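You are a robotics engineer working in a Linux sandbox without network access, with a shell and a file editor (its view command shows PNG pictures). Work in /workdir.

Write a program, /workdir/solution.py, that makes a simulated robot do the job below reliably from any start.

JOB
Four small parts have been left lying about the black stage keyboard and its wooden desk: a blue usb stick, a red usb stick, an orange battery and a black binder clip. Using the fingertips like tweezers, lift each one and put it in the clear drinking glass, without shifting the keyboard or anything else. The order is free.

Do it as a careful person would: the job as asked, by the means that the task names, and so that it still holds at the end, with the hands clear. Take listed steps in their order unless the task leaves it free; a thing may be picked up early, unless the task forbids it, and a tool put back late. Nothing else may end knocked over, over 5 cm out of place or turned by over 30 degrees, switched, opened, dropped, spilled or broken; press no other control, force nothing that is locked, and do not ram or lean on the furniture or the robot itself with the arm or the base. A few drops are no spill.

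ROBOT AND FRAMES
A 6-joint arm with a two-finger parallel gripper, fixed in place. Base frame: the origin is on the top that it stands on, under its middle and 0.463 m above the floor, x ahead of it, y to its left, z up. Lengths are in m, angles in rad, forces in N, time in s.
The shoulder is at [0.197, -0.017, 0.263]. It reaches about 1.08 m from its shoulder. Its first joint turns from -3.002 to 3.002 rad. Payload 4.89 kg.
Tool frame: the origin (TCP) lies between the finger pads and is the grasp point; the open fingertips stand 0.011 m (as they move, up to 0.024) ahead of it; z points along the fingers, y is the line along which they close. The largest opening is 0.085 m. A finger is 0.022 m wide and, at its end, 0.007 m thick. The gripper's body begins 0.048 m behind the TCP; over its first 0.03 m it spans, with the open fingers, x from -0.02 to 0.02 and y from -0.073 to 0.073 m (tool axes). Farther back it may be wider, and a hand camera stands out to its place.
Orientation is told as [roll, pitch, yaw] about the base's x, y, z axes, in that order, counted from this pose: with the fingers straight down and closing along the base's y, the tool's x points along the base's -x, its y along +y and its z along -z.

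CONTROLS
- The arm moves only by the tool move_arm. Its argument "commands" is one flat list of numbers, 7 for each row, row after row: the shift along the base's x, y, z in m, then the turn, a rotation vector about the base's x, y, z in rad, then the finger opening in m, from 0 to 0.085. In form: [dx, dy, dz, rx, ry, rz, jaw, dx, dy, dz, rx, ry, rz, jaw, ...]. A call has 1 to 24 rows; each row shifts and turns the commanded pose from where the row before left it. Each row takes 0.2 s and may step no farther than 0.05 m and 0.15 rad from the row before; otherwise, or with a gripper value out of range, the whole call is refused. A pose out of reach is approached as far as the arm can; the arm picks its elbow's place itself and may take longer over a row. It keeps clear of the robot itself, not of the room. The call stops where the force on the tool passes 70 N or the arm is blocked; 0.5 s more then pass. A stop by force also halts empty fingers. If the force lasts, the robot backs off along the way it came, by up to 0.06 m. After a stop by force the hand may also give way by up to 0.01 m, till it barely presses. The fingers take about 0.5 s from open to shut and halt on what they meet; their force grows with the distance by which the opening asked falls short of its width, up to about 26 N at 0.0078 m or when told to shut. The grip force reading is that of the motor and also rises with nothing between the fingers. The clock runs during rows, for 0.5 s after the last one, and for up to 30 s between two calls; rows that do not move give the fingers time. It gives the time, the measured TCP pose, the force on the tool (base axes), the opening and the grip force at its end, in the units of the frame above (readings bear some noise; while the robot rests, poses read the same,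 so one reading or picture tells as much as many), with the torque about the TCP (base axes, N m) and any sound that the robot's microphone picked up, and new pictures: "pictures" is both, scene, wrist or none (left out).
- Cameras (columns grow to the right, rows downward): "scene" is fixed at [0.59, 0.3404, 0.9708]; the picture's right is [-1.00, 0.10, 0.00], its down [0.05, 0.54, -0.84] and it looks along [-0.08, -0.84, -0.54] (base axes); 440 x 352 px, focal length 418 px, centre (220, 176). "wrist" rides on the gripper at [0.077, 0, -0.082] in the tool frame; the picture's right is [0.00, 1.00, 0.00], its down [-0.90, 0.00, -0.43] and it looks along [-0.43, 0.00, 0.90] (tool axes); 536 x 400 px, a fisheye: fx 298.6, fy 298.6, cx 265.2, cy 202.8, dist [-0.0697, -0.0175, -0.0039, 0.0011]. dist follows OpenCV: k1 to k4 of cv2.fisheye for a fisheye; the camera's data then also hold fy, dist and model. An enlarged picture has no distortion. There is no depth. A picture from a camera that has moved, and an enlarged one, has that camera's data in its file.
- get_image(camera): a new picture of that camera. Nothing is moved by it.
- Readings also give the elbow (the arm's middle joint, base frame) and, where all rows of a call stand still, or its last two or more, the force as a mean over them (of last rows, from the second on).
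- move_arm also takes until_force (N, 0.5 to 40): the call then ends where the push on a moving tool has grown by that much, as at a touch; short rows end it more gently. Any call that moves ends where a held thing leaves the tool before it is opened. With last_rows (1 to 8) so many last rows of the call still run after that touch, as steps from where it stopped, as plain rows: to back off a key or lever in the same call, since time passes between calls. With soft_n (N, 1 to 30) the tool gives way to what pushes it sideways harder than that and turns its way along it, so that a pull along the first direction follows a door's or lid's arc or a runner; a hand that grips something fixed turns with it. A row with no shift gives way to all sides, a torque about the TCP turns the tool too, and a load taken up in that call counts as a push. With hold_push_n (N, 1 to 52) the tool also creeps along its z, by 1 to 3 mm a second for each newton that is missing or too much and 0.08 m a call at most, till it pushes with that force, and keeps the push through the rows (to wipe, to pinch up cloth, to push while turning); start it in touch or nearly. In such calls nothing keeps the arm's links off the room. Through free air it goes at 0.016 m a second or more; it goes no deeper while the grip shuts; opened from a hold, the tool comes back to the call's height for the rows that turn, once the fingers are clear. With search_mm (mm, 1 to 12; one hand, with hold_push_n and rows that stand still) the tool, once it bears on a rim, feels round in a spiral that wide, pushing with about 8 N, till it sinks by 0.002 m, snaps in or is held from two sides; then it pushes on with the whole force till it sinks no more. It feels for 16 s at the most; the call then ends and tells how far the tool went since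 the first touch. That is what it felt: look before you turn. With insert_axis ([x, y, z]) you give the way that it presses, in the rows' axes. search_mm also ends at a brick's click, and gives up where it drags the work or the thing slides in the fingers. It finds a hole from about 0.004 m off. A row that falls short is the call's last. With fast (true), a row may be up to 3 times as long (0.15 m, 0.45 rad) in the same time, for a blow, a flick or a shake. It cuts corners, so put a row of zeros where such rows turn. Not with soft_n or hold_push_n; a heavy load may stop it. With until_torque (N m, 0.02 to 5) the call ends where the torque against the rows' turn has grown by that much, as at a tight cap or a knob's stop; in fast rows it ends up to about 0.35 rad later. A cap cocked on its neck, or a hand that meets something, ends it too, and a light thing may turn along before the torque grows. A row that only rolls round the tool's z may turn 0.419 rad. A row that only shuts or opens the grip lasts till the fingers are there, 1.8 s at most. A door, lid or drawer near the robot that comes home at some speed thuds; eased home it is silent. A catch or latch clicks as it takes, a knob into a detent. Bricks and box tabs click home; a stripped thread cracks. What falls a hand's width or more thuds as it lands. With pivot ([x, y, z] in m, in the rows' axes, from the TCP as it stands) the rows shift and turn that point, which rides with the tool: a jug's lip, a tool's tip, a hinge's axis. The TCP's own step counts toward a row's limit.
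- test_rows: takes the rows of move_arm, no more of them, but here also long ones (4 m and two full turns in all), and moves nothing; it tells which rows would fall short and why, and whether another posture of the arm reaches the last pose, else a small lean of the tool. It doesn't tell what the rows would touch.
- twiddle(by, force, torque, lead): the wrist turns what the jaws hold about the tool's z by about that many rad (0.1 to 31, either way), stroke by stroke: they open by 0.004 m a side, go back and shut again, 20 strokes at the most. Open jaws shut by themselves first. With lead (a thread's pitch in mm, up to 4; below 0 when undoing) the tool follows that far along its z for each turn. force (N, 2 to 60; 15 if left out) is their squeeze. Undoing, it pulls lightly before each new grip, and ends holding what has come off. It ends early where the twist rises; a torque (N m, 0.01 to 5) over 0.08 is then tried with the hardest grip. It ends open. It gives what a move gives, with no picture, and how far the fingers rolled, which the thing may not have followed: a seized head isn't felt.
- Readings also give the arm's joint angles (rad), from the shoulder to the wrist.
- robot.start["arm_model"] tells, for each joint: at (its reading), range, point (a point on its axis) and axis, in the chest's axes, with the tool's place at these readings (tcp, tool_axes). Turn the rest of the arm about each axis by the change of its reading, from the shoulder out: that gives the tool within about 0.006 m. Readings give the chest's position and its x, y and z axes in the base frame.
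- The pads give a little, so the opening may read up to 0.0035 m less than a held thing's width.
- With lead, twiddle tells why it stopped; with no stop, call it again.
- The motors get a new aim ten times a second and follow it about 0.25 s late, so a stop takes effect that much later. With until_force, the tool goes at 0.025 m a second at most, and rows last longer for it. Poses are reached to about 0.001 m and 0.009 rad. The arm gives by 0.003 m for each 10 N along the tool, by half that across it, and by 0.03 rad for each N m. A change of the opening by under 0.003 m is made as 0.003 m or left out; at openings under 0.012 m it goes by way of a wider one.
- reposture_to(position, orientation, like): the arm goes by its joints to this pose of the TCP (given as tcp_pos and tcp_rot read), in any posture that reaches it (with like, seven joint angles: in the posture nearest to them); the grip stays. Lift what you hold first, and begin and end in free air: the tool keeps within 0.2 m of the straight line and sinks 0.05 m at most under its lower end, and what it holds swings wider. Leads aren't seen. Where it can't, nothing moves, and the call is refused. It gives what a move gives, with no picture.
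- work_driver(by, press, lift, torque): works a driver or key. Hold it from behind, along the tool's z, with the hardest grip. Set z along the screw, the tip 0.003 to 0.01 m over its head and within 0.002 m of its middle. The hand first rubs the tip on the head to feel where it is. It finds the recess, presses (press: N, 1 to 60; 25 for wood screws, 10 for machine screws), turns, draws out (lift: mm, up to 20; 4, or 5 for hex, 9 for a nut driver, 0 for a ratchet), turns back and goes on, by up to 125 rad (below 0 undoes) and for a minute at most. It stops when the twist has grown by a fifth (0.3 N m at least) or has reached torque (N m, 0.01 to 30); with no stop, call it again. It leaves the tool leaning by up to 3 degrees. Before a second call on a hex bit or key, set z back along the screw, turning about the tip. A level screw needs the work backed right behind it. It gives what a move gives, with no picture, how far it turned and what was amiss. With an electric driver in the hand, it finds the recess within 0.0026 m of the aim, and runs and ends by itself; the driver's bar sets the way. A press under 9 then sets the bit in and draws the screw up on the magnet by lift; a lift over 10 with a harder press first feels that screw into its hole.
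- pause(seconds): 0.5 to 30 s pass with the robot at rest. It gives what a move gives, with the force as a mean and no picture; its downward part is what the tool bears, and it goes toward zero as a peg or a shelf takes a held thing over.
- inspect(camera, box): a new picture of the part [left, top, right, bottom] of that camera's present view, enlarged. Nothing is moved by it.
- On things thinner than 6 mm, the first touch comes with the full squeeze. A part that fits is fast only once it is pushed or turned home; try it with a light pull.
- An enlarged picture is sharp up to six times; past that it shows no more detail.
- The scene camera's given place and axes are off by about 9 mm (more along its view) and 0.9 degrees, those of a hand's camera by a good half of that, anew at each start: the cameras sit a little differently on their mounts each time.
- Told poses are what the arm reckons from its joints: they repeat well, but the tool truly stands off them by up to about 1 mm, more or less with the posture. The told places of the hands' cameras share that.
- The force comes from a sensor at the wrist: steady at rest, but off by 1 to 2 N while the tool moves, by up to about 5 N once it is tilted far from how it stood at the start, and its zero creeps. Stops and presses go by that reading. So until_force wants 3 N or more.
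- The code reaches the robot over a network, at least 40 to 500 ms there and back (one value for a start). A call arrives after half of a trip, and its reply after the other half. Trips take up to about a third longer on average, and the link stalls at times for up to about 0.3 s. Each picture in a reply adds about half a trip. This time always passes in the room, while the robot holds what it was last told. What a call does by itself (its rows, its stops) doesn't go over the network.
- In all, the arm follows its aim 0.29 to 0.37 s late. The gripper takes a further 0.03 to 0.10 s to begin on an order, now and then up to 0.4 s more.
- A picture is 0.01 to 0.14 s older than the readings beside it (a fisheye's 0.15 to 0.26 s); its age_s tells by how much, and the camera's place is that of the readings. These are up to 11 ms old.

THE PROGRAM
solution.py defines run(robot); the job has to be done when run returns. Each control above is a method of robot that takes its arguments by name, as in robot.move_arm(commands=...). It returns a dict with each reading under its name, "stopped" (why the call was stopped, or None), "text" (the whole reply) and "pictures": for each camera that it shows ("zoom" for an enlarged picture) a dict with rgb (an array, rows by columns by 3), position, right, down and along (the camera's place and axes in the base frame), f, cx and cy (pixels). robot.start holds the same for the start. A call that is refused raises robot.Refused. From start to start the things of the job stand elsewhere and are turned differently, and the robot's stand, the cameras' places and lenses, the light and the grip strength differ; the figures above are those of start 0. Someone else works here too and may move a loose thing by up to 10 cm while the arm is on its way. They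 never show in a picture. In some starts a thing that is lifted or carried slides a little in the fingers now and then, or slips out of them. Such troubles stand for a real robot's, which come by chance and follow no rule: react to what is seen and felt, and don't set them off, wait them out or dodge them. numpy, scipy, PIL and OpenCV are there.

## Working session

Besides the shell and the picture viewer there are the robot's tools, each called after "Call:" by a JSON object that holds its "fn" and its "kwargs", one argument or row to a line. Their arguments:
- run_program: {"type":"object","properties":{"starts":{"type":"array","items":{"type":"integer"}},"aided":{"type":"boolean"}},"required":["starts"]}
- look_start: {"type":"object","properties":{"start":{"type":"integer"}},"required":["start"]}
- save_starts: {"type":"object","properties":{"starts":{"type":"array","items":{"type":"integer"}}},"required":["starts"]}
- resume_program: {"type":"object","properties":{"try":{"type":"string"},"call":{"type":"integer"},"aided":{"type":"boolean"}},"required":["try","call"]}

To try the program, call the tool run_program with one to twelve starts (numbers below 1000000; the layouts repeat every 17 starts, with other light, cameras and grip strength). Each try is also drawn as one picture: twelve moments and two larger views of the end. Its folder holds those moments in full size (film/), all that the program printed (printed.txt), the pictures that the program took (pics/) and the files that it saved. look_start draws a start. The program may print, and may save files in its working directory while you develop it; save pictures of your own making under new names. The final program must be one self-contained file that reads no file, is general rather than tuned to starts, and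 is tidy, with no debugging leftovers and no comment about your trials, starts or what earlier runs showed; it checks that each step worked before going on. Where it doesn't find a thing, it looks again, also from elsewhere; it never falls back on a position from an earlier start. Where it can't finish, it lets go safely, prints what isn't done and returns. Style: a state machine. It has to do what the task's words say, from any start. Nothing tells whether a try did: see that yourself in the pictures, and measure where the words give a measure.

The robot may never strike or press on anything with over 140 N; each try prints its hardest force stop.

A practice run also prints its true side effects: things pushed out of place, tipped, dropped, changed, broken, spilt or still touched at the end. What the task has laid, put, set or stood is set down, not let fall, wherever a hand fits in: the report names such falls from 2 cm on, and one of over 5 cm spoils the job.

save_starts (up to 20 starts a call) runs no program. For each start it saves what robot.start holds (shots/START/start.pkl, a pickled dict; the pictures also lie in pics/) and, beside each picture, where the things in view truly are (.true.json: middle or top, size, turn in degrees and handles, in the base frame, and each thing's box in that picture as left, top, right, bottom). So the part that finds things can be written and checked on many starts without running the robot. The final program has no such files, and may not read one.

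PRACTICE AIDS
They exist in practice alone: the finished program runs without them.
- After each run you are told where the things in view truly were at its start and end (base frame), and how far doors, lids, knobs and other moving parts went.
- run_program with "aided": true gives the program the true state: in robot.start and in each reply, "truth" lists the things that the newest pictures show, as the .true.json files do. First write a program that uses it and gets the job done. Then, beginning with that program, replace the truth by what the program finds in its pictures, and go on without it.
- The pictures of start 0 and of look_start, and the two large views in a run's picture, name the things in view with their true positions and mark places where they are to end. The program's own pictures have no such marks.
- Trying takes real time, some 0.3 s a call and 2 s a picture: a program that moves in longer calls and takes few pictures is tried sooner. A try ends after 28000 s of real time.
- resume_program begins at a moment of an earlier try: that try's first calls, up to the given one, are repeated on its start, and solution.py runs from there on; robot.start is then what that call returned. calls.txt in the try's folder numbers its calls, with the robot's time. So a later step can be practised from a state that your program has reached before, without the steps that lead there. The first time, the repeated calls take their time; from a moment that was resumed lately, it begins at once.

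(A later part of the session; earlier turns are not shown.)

```bash
cd /workdir/dev; cat src/e_job.py
```

```text
# ---------------------------------------------------------------- the robot

class Arm:
    """The robot, moved by poses, and its hand camera."""

    def __init__(self, robot):
        self.robot = robot
        self.reading = robot.start
        self.jaw = JAW_OPEN
        self.mount = np.zeros(6)
        self.held = None        # the corners of the held part in the tool frame

    @property
    def width(self):
        return max(self.reading["grip_width"], 0.0)

    @property
    def pose(self):
        axes = Rotation.from_euler("xyz", self.reading["tcp_rot"]).as_matrix() @ TOOL_DOWN
        pose = pose_of(self.reading["tcp_pos"], axes)
        wound = self.reading["joint angles"][0] - self.reading["joint angles"][-1]
        pose[5] = wound + wrap(pose[5] - wound)
        return pose

    @property
    def spheres(self):
        """Spheres in the tool frame that cover the hand and what it holds."""
        if self.held is None:
            return hand_spheres(max(self.width, self.jaw))
        return np.r_[hand_spheres(self.width), np.c_[self.held, np.zeros(len(self.held))]]

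    def off_by(self, pose):
        return np.linalg.norm((self.pose - pose)[:3])

    def follow(self, goals, step=0.04, **options):
        """Moves through the poses in straight lines and comes to rest; tells whether nothing stopped it."""
        poses = [self.pose]
        for goal in goals:
            change = goal - poses[-1]
            angle = np.linalg.norm(change[3:5]) + abs(change[5])
            count = int(max(np.linalg.norm(change[:3]) / step, angle / min(0.14, 5 * step))) + 1
            poses += list(np.linspace(poses[-1], goal, count + 1)[1:])
        poses = np.array(poses + poses[-1:] * 2)
        axes = tool_axes(poses)
        turns = Rotation.from_matrix(axes[1:] @ np.swapaxes(axes[:-1], 1, 2)).as_rotvec()
        rows = np.c_[np.diff(poses[:, :3], axis=0), turns, np.full(len(turns), self.jaw)]
        for batch in np.array_split(rows, -(-len(rows) // 24)):
            self.reading = self.robot.move_arm(commands=batch.ravel().tolist(), **options)
            if self.reading["stopped"] or "out of reach" in self.reading["text"]:
                return False
        return True

    def feel(self, goal, step=0.005):
        """A slow straight move that ends at a touch felt twice in one place; tells whether there was none."""
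        stops = []
        while not self.follow([goal], step, until_force=3.0):
            if len(stops) == 2 or any(self.off_by(stop) < 0.003 for stop in stops):
                return False
            stops.append(self.pose)
        return True

    def grip(self, jaw):
        self.jaw = jaw
        self.reading = self.robot.move_arm(commands=([0.0] * 6 + [float(jaw)]) * 4)

    def picture(self):
        view = View(self.robot.get_image(camera="wrist")["pictures"]["wrist"], self.pose, self.width, self.mount)
        if self.held is not None:
            view.hide(self.held, 0.004)
        return view

    def enlarged(self, view, target, half):
        """An enlarged picture of what lies within half of the target in the present view."""
        radius = half * view.focal[0] / np.linalg.norm(target - view.origin)
        middle = np.clip(view.project(target), 20, view.size - 20)
        box = np.r_[np.maximum(middle - radius, 0), np.minimum(middle + radius, view.size - 1)]
        reply = self.robot.inspect(camera="wrist", box=[int(edge) for edge in box])
        return View(reply["pictures"]["zoom"], view.pose, view.jaw, self.mount)


def ring_pose(azimuth, radius, height, lean=0.0, spin=0.0):
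    """A pose on a circle about the base, with the fingers leaning outward."""
    return np.r_[radius * level(azimuth) + height * UP, lean * level(azimuth - np.pi / 2)[:2], azimuth - spin]


# ---------------------------------------------------------------- the job

class Task:
    """What is known about one part, and how its handling has gone."""

    def __init__(self, part):
        self.part = part
        self.setbacks = 0
        self.outcome = None
        self.let_go_over_glass = False
        self.leads = []         # rough sightings to be followed up
        self.note(None)

    def note(self, place):
        """Notes the part's last known place; any search begins afresh from there."""
        self.place, self.rounds, self.lookouts, self.duds = place, 0, [], []


class Job:
    """The state machine. Each state is a method that does one step, checks it and returns the next state.

    survey -> gauge -> choose -> aim -> approach -> pinch -> carry -> insert -> confirm -> choose ... -> finish
    A part that isn't where it should be is looked for by review and search. One that lies too cramped for a
    pinch goes by drag, and one that can't go into the glass as it is held by set_down. A step that fails raises
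    Setback, which leads to recover.
    """
    TRIES = 16
    LIKELY, CERTAIN = 1.2, 1.7      # scores, in multiples of a part's least score
    SLANTS = [(0.0, 0.0), (0.8, 0.8), (0.8, -0.8)]      # tangent and bearing of the view in each round of a search
    GLASS_SLANTS = [0.0, -0.45, 0.45]                   # tangents of the views into the glass

    def __init__(self, robot):
        self.robot, self.arm = robot, Arm(robot)
        self.room = None
        self.gauged = False
        self.tasks = [Task(part) for part in PARTS]
        self.task = self.overhead = Task(None)      # stands for the steps that serve no single part
        self.sighting = self.grasp = self.inside = None
        self.doubted = None     # a place of the glass that has to be seen again from above
        self.way_out = []

    @property
    def part(self):
        return self.task.part

    def run(self):
        state = self.survey
        while state is not None:
            try:
                state = state()
            except (Setback, self.robot.Refused) as reason:
                print(f"{state.__name__}: {reason}")
                if self.room is not None and getattr(reason, "pose", None) is not None:
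                    self.room.shunned.append(reason.pose)
                self.task.setbacks += 1
                state = self.recover if self.task.setbacks < self.TRIES + 4 else self.give_up
        for task in self.tasks:
            print(f"{task.part.name}: {task.outcome or 'NOT DONE'}")

    # -- steps that several states share

    def let_go(self):
        """Notes that the part has left the fingers."""
        self.arm.held = None
        self.task.note(self.arm.pose[:3])
        self.task.let_go_over_glass = self.room.from_glass_axis(self.task.place) < GLASS_RADIUS + 0.02

    def check_hold(self):
        if self.arm.held is not None and self.arm.width < 0.004:
            self.let_go()
            raise Setback(f"the {self.part.name} slipped out of the fingers")

    def move(self, goals, step):
        arrived = self.arm.follow(goals, step)
        if arrived and self.arm.off_by(goals[-1]) > 0.002:
            arrived = self.arm.follow(goals[-1:], 0.005) and self.arm.off_by(goals[-1]) < 0.004
        self.check_hold()
        if not arrived:
            raise Setback("the hand didn't get where it should", goals[-1])

    def travel(self, goal):
        carrying = self.arm.held is not None
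        self.move(plan_route(self.room, self.arm.pose, goal, self.arm.spheres, carrying), 0.025 if carrying else 0.04)

    def withdraw(self):
        """Takes the hand back up the way it came down."""
        goals, self.way_out = self.way_out, self.way_out[-1:]
        if goals:
            self.move(goals, 0.015)
        self.way_out = []

    def look(self, target, distance, direction=UP, yaw=None):
        self.travel(plan_view(self.room, self.arm.pose, target, distance, direction, self.arm.spheres, yaw))
        return self.arm.picture()

    def desk_quarters(self):
        points = self.room.open_desk()
        corners = cv2.boxPoints(cv2.minAreaRect(points[:, :2].astype(np.float32)))
        corners = corners[np.argsort(heading(corners))]
        return np.c_[(corners + corners.mean(0)) / 2, np.full(4, self.room.desk)]

    def update_glass(self, views, around, half):
        """Looks for the glass in the views; tells whether it was there."""
        room = self.room
        grid = patch(np.r_[around[:2], room.desk + GLASS_HEIGHT], half + 0.045, 0.0015)
        on_desk = (room.lookup(room.inland, grid) > 0.005) & (room.lookup(room.raised, grid) < 0.5)
        rim = find_rim(views, grid, on_desk, room.glass)
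        if rim is not None:
            room.glass = rim
        return rim is not None

    def search_glass(self):
        targets = list(self.desk_quarters()) if self.room.glass is None else [self.room.glass, *self.desk_quarters()]
        for direction in (UP, UP - 0.6 * level(heading(self.room.middle))):
            for target in targets:
                if self.update_glass([self.look(target, 0.3, direction)], target, 0.16):
                    return
        raise Setback("the glass isn't to be seen")

    def spot_outside_glass(self, task, views, around, half):
        """Rough sightings of the part on the desk or the keyboard, best first."""
        room, part = self.room, task.part
        if part.colour:
            grid = room.surface(patch(around, half, 0.002)) + 0.003 * UP
            allowed = room.lookup(room.work, grid)
        else:
            grid = patch(np.r_[around[:2], room.desk + part.body[2] / 2], min(half, 0.3), 0.001)
            allowed = room.lookup(room.work, grid) & (room.lookup(room.heights, grid) < room.desk + 0.03)
        leads = []
        for lead in spot(part, views, grid, 3, allowed & ~room.over_glass(grid)):
            failures = sum(np.linalg.norm(lead.centre - dud) < 0.025 for dud in task.duds)
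            if lead.score > part.least_score * min(1 + 0.35 * failures, self.CERTAIN):
                leads.append(lead)
        return leads[:2]

    def look_for_leads(self, place):
        """Looks for the part near a place that is in view."""
        self.task.leads = self.spot_outside_glass(self.task, [self.arm.enlarged(self.arm.picture(), place, 0.08)],
                                                  place, 0.08)

    def evidence_in_glass(self, slant=0.0):
        """Looks into the glass and tells how clearly the part shows there, in multiples of its least score."""
        part, room = self.part, self.room
        floor = room.glass - (GLASS_HEIGHT - GLASS_FLOOR) * UP
        direction = UP + slant * level(heading(floor) + np.pi / 2)
        view = self.look(floor, 0.22, direction)
        if not self.update_glass([view], room.glass, 0.12):
            self.search_glass()
        if np.linalg.norm((room.glass - floor)[:2]) > 0.02:
            floor = room.glass - (GLASS_HEIGHT - GLASS_FLOOR) * UP
            view = self.look(floor, 0.22, direction)
        grid = patch(floor + (0.015 if part.colour else part.body[2] / 2) * UP, 0.06, 0.0008)
        best = spot(part, [self.arm.enlarged(view, floor, 0.06)], grid, 1, room.over_glass(grid))[0]
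        return best.score / part.least_score

    def bare_spot(self, axes):
        """The poses at travelling height and at the desk over a free place, for a hand leaning like these axes."""
        room, spheres = self.room, self.arm.spheres
        points = room.open_desk()[::11]
        free = room.elbow_room(points)
        for task in self.tasks:
            if task is not self.task and task.outcome is None and task.place is not None:
                free = np.minimum(free, np.linalg.norm((points - task.place)[:, :2], axis=1) - 0.03)
        turned = pose_of(np.zeros((6, 3)), turn(np.outer(np.arange(6) * np.pi / 3, UP)) @ axes)
        lows = in_joint_range(shifted(turned, points[:, None] - underside(turned[0], spheres) * UP))
        highs = shifted(lows, (room.travel_height + 0.003 - room.desk) * UP)
        cost = strain(room, np.array([lows, highs]), spheres[spheres[:, 2] < -0.02]).max(0)
        cost += effort(self.arm.pose, highs) - 20 * np.minimum(free, 0.055)[:, None]
        best = np.unravel_index(cost.argmin(), cost.shape)
        return highs[best], lows[best]

    def touch_down(self, axes):
        """Lowers the hand over a free place on the desk until it, or what it holds, touches."""
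        high, low = self.bare_spot(axes)
        self.travel(high)
        self.update_glass([self.arm.picture()], high, 0.12)
        if self.room.glass_distance(low[:3]) < 0.06:
            raise Setback("the glass has been moved into the way")
        self.way_out = [high]
        early = not self.arm.feel(shifted(low, 0.007 * UP))
        return not early and not self.arm.feel(shifted(low, -0.007 * UP), 0.001)

    # -- the states

    def survey(self):
        """Looks at the place from many sides, calibrates the camera, maps the room and spots the things."""
        arm, scene = self.arm, self.robot.start["pictures"]["scene"]
        origin, ray = np.array(scene["position"]), np.array(scene["along"])
        azimuth = heading(origin + ray * (0.3 - origin[2]) / ray[2])
        clear_of_post = max(heading(arm.pose), POST_SWING + 0.85)
        self.move([ring_pose(clear_of_post, 0.52, height) for height in (arm.pose[2], SURVEY_HEIGHT)], 0.04)
        views, close_ups = [], []
        for stop in np.arange(max(azimuth - 0.7, POST_SWING + 0.45), azimuth + 0.75, 0.25):
            azimuths = np.linspace(heading(arm.pose), stop, 4)[1:]
            self.move([ring_pose(each, 0.54, SURVEY_HEIGHT, 0.1) for each in azimuths], 0.04)
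            views.append(arm.picture())
        self.map_room(views, close_ups)
        self.room.travel_height = SURVEY_HEIGHT - 0.025
        first, last = np.percentile(heading(self.room.grid[self.room.work]), (0.5, 99.5))
        for count, each in enumerate(np.arange(last - 0.08, first + 0.05, -0.14)):
            pose = ring_pose(each, 0.62 + 0.06 * (count % 2), SURVEY_HEIGHT + 0.07, 0.44, 2.9)
            if strain(self.room, pose, arm.spheres) < BLOCKED:
                self.travel(pose)
                views.append(arm.picture())
        for target, spin in zip(self.desk_quarters(), (2.2, 1.1, 0.0, -0.9)):
            distance = SURVEY_HEIGHT + 0.09 - target[2]
            views.append(self.look(target, distance, yaw=heading(target) - spin))
            close_ups.append(arm.enlarged(views[-1], target, 0.15))
        self.map_room(views, close_ups)
        room = self.room
        if not self.update_glass(views, room.middle, 0.33):
            self.search_glass()
        room.flatten(room.glass, GLASS_RADIUS + 0.015, GLASS_HEIGHT + 0.02)
        for task in self.tasks:
            if task.part.colour:
                task.leads = self.spot_outside_glass(task, views, room.middle, 0.4)
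            else:
                task.leads = self.spot_outside_glass(task, close_ups, room.open_desk().mean(0), 0.3)
            for lead in task.leads[:1]:
                task.note(lead.centre)
                if lead.centre[2] < room.desk + 0.03:
                    room.flatten(lead.centre, 0.04, 0.025)
        room.build()
        return self.gauge

    def map_room(self, views, close_ups):
        self.arm.mount = calibrate(views)
        for view in views + close_ups:
            view.correct(self.arm.mount)
        self.room = Room(point_cloud(views))

    def gauge(self):
        """Touches the bare desk once, which ties the camera's heights to those of the fingertips."""
        arm, room = self.arm, self.room
        arm.grip(0.018)
        if not self.touch_down(TOOL_DOWN):
            raise Setback("the desk wasn't felt where it was seen")
        near = room.cloud[(np.abs(room.cloud - arm.pose[:3] * [1, 1, 0] - room.desk * UP) < [0.06, 0.06, 0.004]).all(1)]
        felt = arm.pose[2] - tip_reach(arm.width)
        error = np.median(near[:, 2]) - felt
        arm.mount = arm.mount + error * np.r_[TOOL_Z_IN_CAMERA, 0.0, 0.0, 0.0]
        room.desk = felt
        room.glass[2] = felt + GLASS_HEIGHT
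        self.withdraw()
        self.gauged = True
        return self.choose

    def choose(self):
        """Takes the next part; one that keeps failing waits until the others have had their turn."""
        waiting = [task for task in self.tasks if task.outcome is None and task.setbacks < self.TRIES]
        if not waiting:
            self.task = self.overhead
            return self.finish
        self.task = min(waiting, key=lambda task: task.setbacks // 4)
        return self.aim if self.task.leads else self.search

    def search(self):
        """Looks for the part from the next lookout; when there is none left, in the glass."""
        task = self.task
        if not task.lookouts:
            return self.review
        target, direction = task.lookouts.pop(0)
        view = self.look(target, 0.27, direction)
        self.update_glass([view], self.room.glass, 0.12)
        task.leads = self.spot_outside_glass(task, [self.arm.enlarged(view, target, 0.15)], target, 0.18)
        return self.aim if task.leads else self.search

    def aim(self):
        """Measures the part from two close views and brings the open fingers above it."""
        arm, room, task = self.arm, self.room, self.task
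        sighting = task.leads.pop(0)
        grasp = plan_grasp(room, arm.pose, task.part, sighting)
        for _ in range(3):
            arm.jaw, close_ups = min(grasp.hold.opening + 0.016, JAW_OPEN), []
            for pose in (grasp.aside, grasp.hover):
                self.travel(pose)
                view = arm.picture()
                self.update_glass([view], room.glass, 0.12)
                close_ups.append(arm.enlarged(view, sighting.centre, 0.06))
            rough, sighting = sighting, measure(task.part, close_ups, sighting, room.desk)
            if sighting is None:
                task.duds.append(rough.centre)
                raise Setback(f"the {task.part.name} isn't where it was thought to be", grasp.pinch)
            if room.over_glass(sighting.centre):
                return self.tick_off
            task.note(sighting.centre)
            task.leads, task.let_go_over_glass = [], False
            grasp = plan_grasp(room, arm.pose, task.part, sighting, like=grasp.pinch)
            if np.linalg.norm((grasp.hover - arm.pose) / [1, 1, 1, 20, 20, 20]) < 0.025:
                self.sighting, self.grasp = sighting, grasp
                arm.jaw = grasp.hold.opening
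                self.travel(grasp.hover)
                return self.approach
        raise Setback(f"the {task.part.name} can't be measured", grasp.pinch)

    def approach(self):
        """Goes down to just short of the part, and makes sure on the way that it is still there."""
        arm, part, grasp, sighting = self.arm, self.part, self.grasp, self.sighting
        self.way_out, self.task.leads = [grasp.hover], [sighting]
        if not arm.feel(grasp.above(0.028)):
            raise Setback("something is in the way of the hand", grasp.pinch)
        if not still_there(part, arm.enlarged(arm.picture(), sighting.centre, 0.06), sighting):
            self.task.leads = []
            raise Setback(f"the {part.name} has been moved", grasp.pinch)
        if not arm.feel(grasp.above(0.004), 0.004):
            raise Setback("something is in the way of the fingers", grasp.pinch)
        return self.pinch if grasp.hold.pull is None else self.drag

    def drag(self):
        """Presses the shut fingertips lightly on a part that can't be pinched where it is, and draws it away."""
        arm, grasp, task = self.arm, self.grasp, self.task
        if arm.feel(grasp.above(-0.004), 0.001):
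            raise Setback(f"the {task.part.name} wasn't felt under the fingertips", grasp.pinch)
        start = shifted(arm.pose, -0.001 * UP)
        arm.follow([start, shifted(start, grasp.hold.pull)], 0.004, until_force=15.0)
        way = (arm.pose - start)[:3]
        self.way_out = [shifted(arm.pose, 0.004 * UP), shifted(grasp.hover, way)]
        self.withdraw()
        task.note(self.sighting.centre + way)
        self.look_for_leads(task.place)
        task.setbacks += 1
        self.room.shunned.append(grasp.pinch)
        return self.choose

    def pinch(self):
        """Closes the fingers on the part and lifts it."""
        arm, part, grasp = self.arm, self.part, self.grasp
        if not arm.feel(grasp.pinch, 0.001):
            arm.follow([shifted(arm.pose, 0.0015 * UP)])
        arm.grip(0.0)
        if abs(arm.width - grasp.hold.width) > 0.0035:
            arm.grip(grasp.hold.opening)
            raise Setback(f"the fingers didn't close on the {part.name} as they should", grasp.pinch)
        self.task.leads = []
        arm.held = (grasp.hold.corners - arm.pose[:3]) @ tool_axes(arm.pose)
        arm.held[:, 1] -= (arm.held[:, 1].min() + arm.held[:, 1].max()) / 2
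        self.way_out = [shifted(arm.pose, 0.008 * UP), grasp.hover]
        self.withdraw()
        return self.set_down if grasp.hold.by_ends else self.carry

    def carry(self):
        """Brings the part above the glass, and makes sure of the glass's place from there."""
        arm, room = self.arm, self.room
        for _ in range(4):
            expected = room.glass
            above, inside = plan_insertion(room, arm.pose, arm.width, arm.held)
            self.travel(above)
            if not self.update_glass([arm.picture()], expected, 0.12):
                self.search_glass()
            elif np.linalg.norm(room.glass - expected) < 0.006:
                self.way_out = [shifted(above, room.glass - expected)]
                self.inside = shifted(inside, room.glass - expected)
                self.move(self.way_out, 0.01)
                return self.insert
        raise Setback("the glass's place is unsure")

    def insert(self):
        """Lowers the part into the glass, checks that it is well inside, and lets go."""
        arm, room = self.arm, self.room
        if not arm.feel(self.inside, 0.003):
            self.move([shifted(arm.pose, 0.003 * UP)], 0.003)
        self.check_hold()
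        if placed(arm.pose, arm.held)[:, 2].mean() > room.glass[2] - 0.012:
            raise Setback(f"the {self.part.name} met something before it was inside the glass", self.inside)
        seen_again = self.doubted is not None and np.linalg.norm(room.glass - self.doubted) < 0.006
        if not seen_again and not rim_surrounds_hand(arm.picture(), room.glass):
            self.doubted = room.glass
            raise Setback("the glass isn't seen around the fingers")
        self.check_hold()
        self.doubted = None
        arm.grip(arm.width + RELEASE_PLAY)
        self.let_go()
        self.withdraw()
        return self.confirm

    def confirm(self):
        """Looks into the glass for the part that was let go there."""
        seen = any(self.evidence_in_glass(slant) > self.LIKELY for slant in self.GLASS_SLANTS)
        return self.tick_off if seen else self.review

    def review(self):
        """Looks into the glass for a missing part; unless it shows there, a new round of the search begins."""
        task, room = self.task, self.room
        evidence = self.evidence_in_glass(self.GLASS_SLANTS[max(task.rounds - 1, 0)])
        if evidence > (self.LIKELY if task.rounds else self.CERTAIN):
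            return self.tick_off
        if task.rounds == len(self.SLANTS):
            task.outcome = "UNSURE, let go over the glass but not seen since" if task.let_go_over_glass else "NOT FOUND"
            return self.choose
        slant, bearing = self.SLANTS[task.rounds]
        direction = UP - slant * level(heading(room.middle) + bearing)
        region = room.work & (bool(task.part.colour) | (room.heights < room.desk + 0.03))
        targets = room.lookouts(region, room.middle if task.place is None else task.place)
        task.lookouts, task.rounds = [(target, direction) for target in targets], task.rounds + 1
        return self.search

    def tick_off(self):
        self.task.outcome = "in the glass"
        return self.choose

    def recover(self):
        """Gets the hand back into free air and decides how to go on."""
        self.withdraw()
        if self.arm.held is not None:
            return self.carry if self.task.setbacks % 2 and not self.grasp.hold.by_ends else self.set_down
        if not self.gauged:
            return self.survey if self.room is None or self.room.glass is None else self.gauge
        return self.choose

    def set_down(self):
        """Lays the held part on a free place on the desk, to be taken afresh."""
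        arm = self.arm
        self.touch_down(tool_axes(self.grasp.pinch))
        self.check_hold()
        middle = placed(arm.pose, arm.held).mean(0)
        arm.grip(arm.width + 0.008)
        self.let_go()
        self.withdraw()
        self.look_for_leads(middle)
        self.task.setbacks += 1
        return self.choose

    def finish(self):
        """Takes the hand well clear of everything."""
        self.travel(ring_pose(heading(self.room.glass), 0.52, 0.62))
        return None

    def give_up(self):
        """Lets go of anything held, on what lies below, and raises the hand."""
        start = self.arm.pose
        if self.arm.held is not None:
            self.arm.feel(np.r_[start[:2], self.room.desk, start[3:]])
            self.arm.grip(self.arm.width + RELEASE_PLAY)
        self.arm.follow([start] + self.way_out, 0.015)
        return None


def run(robot):
    Job(robot).run()
```

```bash
cd /workdir/dev; cat src/b_view.py; cat o2.py build.py hook.py
```

```text
# ---------------------------------------------------------------- pictures

class View:
    """A picture of the hand camera, fisheye or enlarged, with the hand's pose at that moment."""

    def __init__(self, picture, pose, jaw, mount):
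        self.rgb = picture["rgb"]
        self.size = np.array(self.rgb.shape[1::-1])
        self.focal = np.array([picture["f"], picture.get("fy", picture["f"])], float)
        self.centre = np.array([picture["cx"], picture["cy"]], float)
        self.dist = picture.get("dist")
        self.pose, self.jaw = pose, jaw
        self.told_origin = np.array(picture["position"], float)
        left, _, right = np.linalg.svd(np.array([picture[k] for k in ("right", "down", "along")], float).T)
        self.told_axes = left @ right
        self.correct(mount)

    def correct(self, mount):
        """Applies the camera's offset on its mount: a shift and a turn in the camera's own axes."""
        self.origin = self.told_origin + self.told_axes @ mount[:3]
        self.axes = self.told_axes @ turn(mount[3:])
        self.clear = np.full(self.rgb.shape[:2], 255, np.uint8)
        if self.dist is not None:
            rows, columns = np.indices(self.clear.shape)
            self.clear[np.hypot(columns - self.centre[0], rows - self.centre[1]) > 0.92 * self.focal[0]] = 0
        tip, half = tip_reach(self.jaw), self.jaw / 2
        boxes = [(0.011, half, half + 0.008, 0.0, 0.04), (0.012, half, half + 0.016, 0.018, 0.055),
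                 (0.016, half - 0.003, half + 0.032, 0.042, 0.065), (0.016, half, 0.073, 0.055, 0.08),
                 (0.02, 0.0, 0.073, 0.075, 0.1)]
        for (x, inner, outer, near, far), side in product(boxes, (-1, 1)):
            self.hide(list(product((-x, 0.0, x), side * np.linspace(inner, outer, 4), tip - np.linspace(near, far, 3))),
                      0.0025 if mount.any() else 0.006)

    def hide(self, points, margin):
        """Marks what these points of the tool frame cover in the picture as being of no use."""
        points = (np.array(points)[:, None] + list(product((-margin, margin), repeat=3))).reshape(-1, 3)
        pixels = np.clip(self.project(placed(self.pose, points)), -5000, 5000)
        cv2.fillConvexPoly(self.clear, cv2.convexHull(pixels.astype(np.int32)), 0)

    def _distortion(self, angle):
        square, k = angle * angle, self.dist
        return 1 + square * (k[0] + square * (k[1] + square * (k[2] + square * k[3])))

    def project(self, points):
        local = (points - self.origin) @ self.axes
        if self.dist is None:
            return self.centre + self.focal * local[..., :2] / np.maximum(local[..., 2:], 1e-4)
        radius = np.hypot(local[..., 0], local[..., 1]) + 1e-9
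        angle = np.minimum(np.arctan2(radius, local[..., 2]), 1.4)
        return self.centre + self.focal * local[..., :2] * (angle * self._distortion(angle) / radius)[..., None]

    def bearings(self, pixels):
        """Unit rays through the pixels, in the camera's axes."""
        flat = (pixels - self.centre) / self.focal
        radius = np.linalg.norm(flat, axis=-1) + 1e-9
        angle = np.arctan(radius)
        if self.dist is not None:
            for _ in range(15):
                angle = np.minimum(radius / self._distortion(angle), 1.4)
        return np.concatenate([flat * (np.sin(angle) / radius)[..., None], np.cos(angle)[..., None]], -1)

    def rays(self, pixels):
        return self.bearings(pixels) @ self.axes.T

    def sample(self, image, points):
        """The values of an image of this view at a grid of points, and whether those are in sight."""
        pixels = np.clip(self.project(points), -9, 9999).astype(np.float32)
        values = cv2.remap(image, pixels, None, cv2.INTER_LINEAR, borderMode=cv2.BORDER_REPLICATE)
        return values, cv2.remap(self.clear, pixels, None, cv2.INTER_NEAREST) > 0


def feature_tracks(views):
    """Features seen in three views or more, as a bearing, a view number and a track number per sighting."""
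    sift = cv2.SIFT_create(2500, contrastThreshold=0.012, edgeThreshold=12, enable_precise_upscale=True)
    bearings, descriptors = [], []
    for view in views:
        grey = (255 * (cv2.cvtColor(view.rgb, cv2.COLOR_RGB2GRAY) / 255) ** 0.7).astype(np.uint8)
        keys, described = sift.detectAndCompute(grey, cv2.erode(view.clear, np.ones((21, 21))))
        small = np.array([key.size < 14 for key in keys])
        bearings.append(view.bearings(np.array([key.pt for key in keys])[small]))
        descriptors.append(np.sqrt(described / described.sum(1, keepdims=True))[small])
    first = np.cumsum([0] + [len(b) for b in bearings])
    links = []
    for i, j in zip(*np.tril_indices(len(views), -1)):
        rays_i, rays_j = bearings[i] @ views[i].axes.T, bearings[j] @ views[j].axes.T
        epipolar = unit(np.cross(rays_i, views[i].origin - views[j].origin))
        distance = 2 - 2 * descriptors[i] @ descriptors[j].T
        distance[(np.abs(epipolar @ rays_j.T) > 0.06) | (rays_i @ rays_j.T < 0.7)] = 2
        match = distance.argmin(1)
        best, second = np.partition(distance, 1, axis=1)[:, :2].T
        good = (best < 0.55 * second) & (best < 0.25) & (distance.argmin(0)[match] == np.arange(len(match)))
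        links += zip(first[i] + np.flatnonzero(good), first[j] + match[good])
    graph = coo_matrix((np.ones(len(links)), np.array(links).T), (first[-1], first[-1]))
    track = connected_components(graph, directed=False)[1]
    number = np.repeat(np.arange(len(views)), np.diff(first))
    sightings = np.bincount(track)
    distinct = np.bincount(np.unique(track * len(views) + number) // len(views))
    keep = ((sightings >= 3) & (sightings == distinct))[track]
    return np.vstack(bearings)[keep], number[keep], np.unique(track[keep], return_inverse=True)[1]


def calibrate(views):
    """The camera's offset on its mount, by bundle adjustment over views with different hand turns."""
    bearings, number, track = feature_tracks(views)
    origins = np.array([view.told_origin for view in views])
    axes = np.array([view.told_axes for view in views])

    def misses(values):
        each = values[6:].reshape(-1, 6) if len(values) > 6 else np.zeros((len(views), 6))
        start = (origins + axes @ values[:3] + each[:, :3])[number]
        rays = np.einsum("nij,nj->ni", (turn(each[:, 3:]) @ axes @ turn(values[3:6]))[number], bearings)
        across = np.eye(3) - rays[:, :, None] * rays[:, None, :]
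        matrix, vector = np.zeros((track.max() + 1, 3, 3)), np.zeros((track.max() + 1, 3, 1))
        np.add.at(matrix, track, across)
        np.add.at(vector, track, across @ start[..., None])
        points = np.linalg.solve(matrix + 1e-9 * np.eye(3), vector)[..., 0]
        return (unit(points[track] - start) - rays) * views[0].focal[0]

    def adjusted(values, spread, **options):
        return least_squares(lambda v: np.r_[misses(v).ravel(), 0.35 * v / spread], values,
                             x_scale=spread, **options).x

    mount, spread = np.zeros(6), np.repeat([0.005, 0.01], 3)
    for scale, limit in ((3, 4), (1, 1.5), (0.5, 1)):
        mount = adjusted(mount, spread, loss="cauchy", f_scale=scale)
        worst = np.zeros(track.max() + 1)
        np.maximum.at(worst, track, np.linalg.norm(misses(mount), axis=1))
        keep = worst[track] < max(limit, np.median(worst))
        bearings, number, track = bearings[keep], number[keep], np.unique(track[keep], return_inverse=True)[1]
    spread = np.r_[spread, np.tile(np.repeat([0.0003, 0.0005], 3), len(views))]
    return adjusted(np.r_[mount, np.zeros(6 * len(views))], spread, loss="soft_l1", f_scale=0.5, max_nfev=8)[:6]


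def depth_map(view, others):
    """A point for every second pixel, by sweeping horizontal planes, and whether it can be trusted."""
    def grey(v):
        return cv2.GaussianBlur(np.sqrt(v.rgb.astype(np.float32).mean(2)), (0, 0), 1.0)

    def mean(image):
        return cv2.blur(image, (7, 7))

    rows, columns = np.indices(view.clear.shape)[:, ::2, ::2]
    rays = view.rays(np.stack([columns, rows], -1))
    slope = rays / np.minimum(rays[..., 2:], -0.2)
    drops = 1 / np.linspace(1 / (view.origin[2] + 0.5), 1 / 0.17, 110)
    own = grey(view)[::2, ::2].copy()
    own_mean = mean(own)
    own_variance = mean(own * own) - own_mean ** 2 + 0.003
    images, scores = [grey(other) for other in others], []
    for drop in drops:
        points = view.origin - slope[::2, ::2] * drop
        best, second = np.zeros_like(own), np.zeros_like(own)
        for other, image in zip(others, images):
            pixels = cv2.warpAffine(other.project(points).astype(np.float32), 2 * np.eye(2, 3), own.shape[::-1],
                                    borderMode=cv2.BORDER_REPLICATE)
            seen = cv2.remap(image, pixels, None, cv2.INTER_LINEAR)
            seen_mean = mean(seen)
            variance = mean(seen * seen) - seen_mean ** 2 + 0.003
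            match = (mean(own * seen) - own_mean * seen_mean) / np.sqrt(own_variance * variance)
            match *= cv2.remap(other.clear, pixels, None, cv2.INTER_NEAREST) > 0
            best, second = np.maximum(best, match), np.maximum(second, np.minimum(best, match))
        scores.append((best + second) / 2)
    scores = np.array(scores)
    peak = np.clip(scores.argmax(0), 1, len(drops) - 2)
    below, top, above = (np.take_along_axis(scores, peak[None] + k, 0)[0] for k in (-1, 0, 1))
    fraction = np.clip((above - below) / (2 * np.maximum(2 * top - above - below, 1e-4)), -0.5, 0.5)
    drop = np.interp(peak + fraction, np.arange(len(drops)), drops)
    return view.origin - slope * drop[..., None], (top > 0.7) & (view.clear[::2, ::2] > 0) & (rays[..., 2] < -0.4)


def point_cloud(views):
    """The points on which the depth maps of at least three views agree."""
    maps = []
    for view in views:
        others = sorted((other for other in views if other is not view),
                        key=lambda other: np.linalg.norm(other.origin - view.origin)
                        + 0.1 * np.linalg.norm(other.axes[:, 2] - view.axes[:, 2]))
        maps.append(depth_map(view, others[:4]))
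    cloud = []
    for view, (points, trusted) in zip(views, maps):
        points = points[trusted]
        tolerance = 0.004 + 0.02 * (view.origin[2] - points[:, 2]) ** 2
        agreeing, against = np.zeros(len(points)), np.zeros(len(points))
        for other, (other_points, other_trusted) in zip(views, maps):
            if other is not view:
                cells = np.rint(other.project(points) / 2).astype(int)
                inside = ((cells >= 0) & (cells < other_trusted.shape[::-1])).all(1)
                column, row = (cells * inside[:, None]).T
                seen, rise = inside & other_trusted[row, column], points[:, 2] - other_points[row, column, 2]
                agreeing += seen & (np.abs(rise) < tolerance)
                against += seen & (rise > 0.03)
        cloud.append(points[(agreeing >= 2) & (agreeing > against)])
    return np.vstack(cloud)


import subprocess, sys, os, glob, pickle, time
subprocess.run([sys.executable,'/workdir/dev/build.py'])
import numpy as np, cv2, sol
from sol import *
from mont import mont
np.set_printoptions(suppress=True,linewidth=200,precision=4)
def load(n):
    d=glob.glob(f'/workdir/runs/{n}*')[0]
    return pickle.load(open(d+'/log2.pkl','rb'))
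def mk(e,m=None): return View(e['pic'],e['pose'],e['w'],e['mount'] if m is None else m)
def draw(v,pts,col=(0,255,0),img=None):
    img=v.rgb.copy() if img is None else img
    for p in v.project(np.array(pts)): cv2.circle(img,tuple(int(x) for x in np.clip(p,-9999,9999)),1,col,-1)
    return img
def dim(v,img=None):
    img=v.rgb.copy() if img is None else img
    c,_=cv2.findContours(v.clear,cv2.RETR_LIST,cv2.CHAIN_APPROX_NONE); cv2.drawContours(img,c,-1,(255,0,255),1); return img
import glob, sys, os
here=os.path.dirname(os.path.abspath(__file__))
src=''.join(open(f).read() for f in sorted(glob.glob(here+'/src/*.py'))).rstrip()+'\n'
open(here+'/sol.py','w').write(src)
if len(sys.argv)>1:
    extra=''.join('\n'+open(here+'/'+f+'.py').read() for f in sys.argv[2:]) if sys.argv[1]=='dev' else ''
    open(here+'/../solution.py','w').write(src+(open(here+'/hook.py').read()+extra if sys.argv[1]=='dev' else ''))


# ---- dev hook
import pickle as _pk, time as _tm, traceback as _tb, functools as _ft
_LOG=[]; _F=open('trace.txt','w'); _J=[None]; _T0=_tm.time()
np.set_printoptions(suppress=True,precision=4,linewidth=220)
def _say(*a):
    j=_J[0]; print(f"[{j.arm.reading['time']:.1f} c{_N[0]} r{_tm.time()-_T0:.0f}]",*a,file=_F,flush=True)
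_N=[0]; _CMD=[]; _S=['']
class _Rob:
    def __init__(s,r): s.r=r; s.start=r.start; s.Refused=r.Refused; s.cmd=np.array(r.start['tcp_pos'])
    def __getattr__(s,n):
        def f(**k):
            rep=getattr(s.r,n)(**k); _N[0]+=1
            for x in rep['text'].split('\n'):
                if any(w in x for w in ('heard','out of reach','stopped','left the')): _say('   !!',x[:150])
            if n=='move_arm':
                rows=np.reshape(k['commands'],(-1,7)); 
                if rep['stopped']: s.cmd=np.array(rep['tcp_pos'])
                else:
                    s.cmd=s.cmd+rows[:,:3].sum(0); _CMD.append(np.r_[np.array(rep['tcp_pos'])-s.cmd,np.abs(rows[-1,:6]).sum()==0])
            if rep.get('truth'): _J[0].truth=rep['truth']
            return rep
        return f
_vi=View.__init__
def _init(s,pic,pose,jaw,mount):
    _vi(s,pic,pose,jaw,mount); s.n=len(_LOG); _LOG.append(dict(tag=_S[0],pic=pic,pose=pose,w=jaw,mount=mount.copy(),call=_N[0],truth=getattr(_J[0],'truth',None)))
View.__init__=_init
def _state(name):
    f=getattr(Job,name)
    @_ft.wraps(f)
    def g(s):
        if name in ('approach','review') and getattr(s,'truth',None): _say('   truth',[(t['name'][:9],t['centre'],t.get('yaw'),t.get('tilt')) for t in s.truth if any(w in t['name'] for w in (s.part.name.split()[-1].lower(),'glass'))])
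        _S[0]=name+' '+(s.part.name if s.part else ''); _say('==',_S[0],s.arm.pose,'w',s.arm.width)
        try: return f(s)
        except Exception as e: _say('   EXC',repr(e)); raise
    setattr(Job,name,g)
for _n in 'survey gauge choose search aim approach drag pinch carry insert confirm review tick_off recover set_down finish give_up'.split(): _state(_n)
def _fmt(r):
    if isinstance(r,Sighting): return f"({r.centre} {np.degrees(Rotation.from_matrix(r.axes).as_euler('xyz')).round(1)} {r.score:.2f})"
    if isinstance(r,(list,tuple)): return ' '.join(_fmt(x) for x in r)
    if isinstance(r,Grasp): return f"pinch {r.pinch} aside {r.aside[:3]-r.hover[:3]} w {r.hold.width:.3f} open {r.hold.opening:.3f} cost {r.hold.cost:.1f} pull {r.hold.pull}"
    return str(r)
def _trace(name):
    f=globals()[name]
    def g(*a,**k):
        t=_tm.time(); r=f(*a,**k); vs=[v.n for x in a if isinstance(x,list) for v in x if isinstance(v,View)]
        if name!='plan_route' or _tm.time()-t>0.15: _say('  ',name,vs[-3:] or '',_fmt(r[:2] if name=='plan_route' else r),f'{_tm.time()-t:.1f}s')
        return r
    globals()[name]=g
for _n in 'still_there rim_surrounds_hand calibrate spot measure find_rim plan_grasp plan_insertion plan_view plan_route'.split(): _trace(_n)
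_feel=Arm.feel
def _feel2(s,goal,step=0.005):
    r=_feel(s,goal,step); _say('   feel',r,'err mm',(1000*(s.pose-goal)).round(1),'z',round(s.pose[2],4),'F',s.reading['ft_force']); return r
Arm.feel=_feel2
_grip=Arm.grip
def _grip2(s,jaw):
    _grip(s,jaw); _say('   grip',round(jaw,4),'->',s.width,'F',s.reading['finger_force'],s.reading['ft_force'])
Arm.grip=_grip2
def run(robot):
    j=_J[0]=Job(_Rob(robot))
    try: j.run()
    except Exception: _tb.print_exc(); _tb.print_exc(file=_F)
    _say('end',j.arm.mount*1000,j.room.desk if j.room else None)
    _pk.dump(dict(log=_LOG,cmd=_CMD,cloud=j.room.cloud.astype(np.float32) if j.room else None,desk=j.room.desk if j.room else None),open('log2.pkl','wb'))
```

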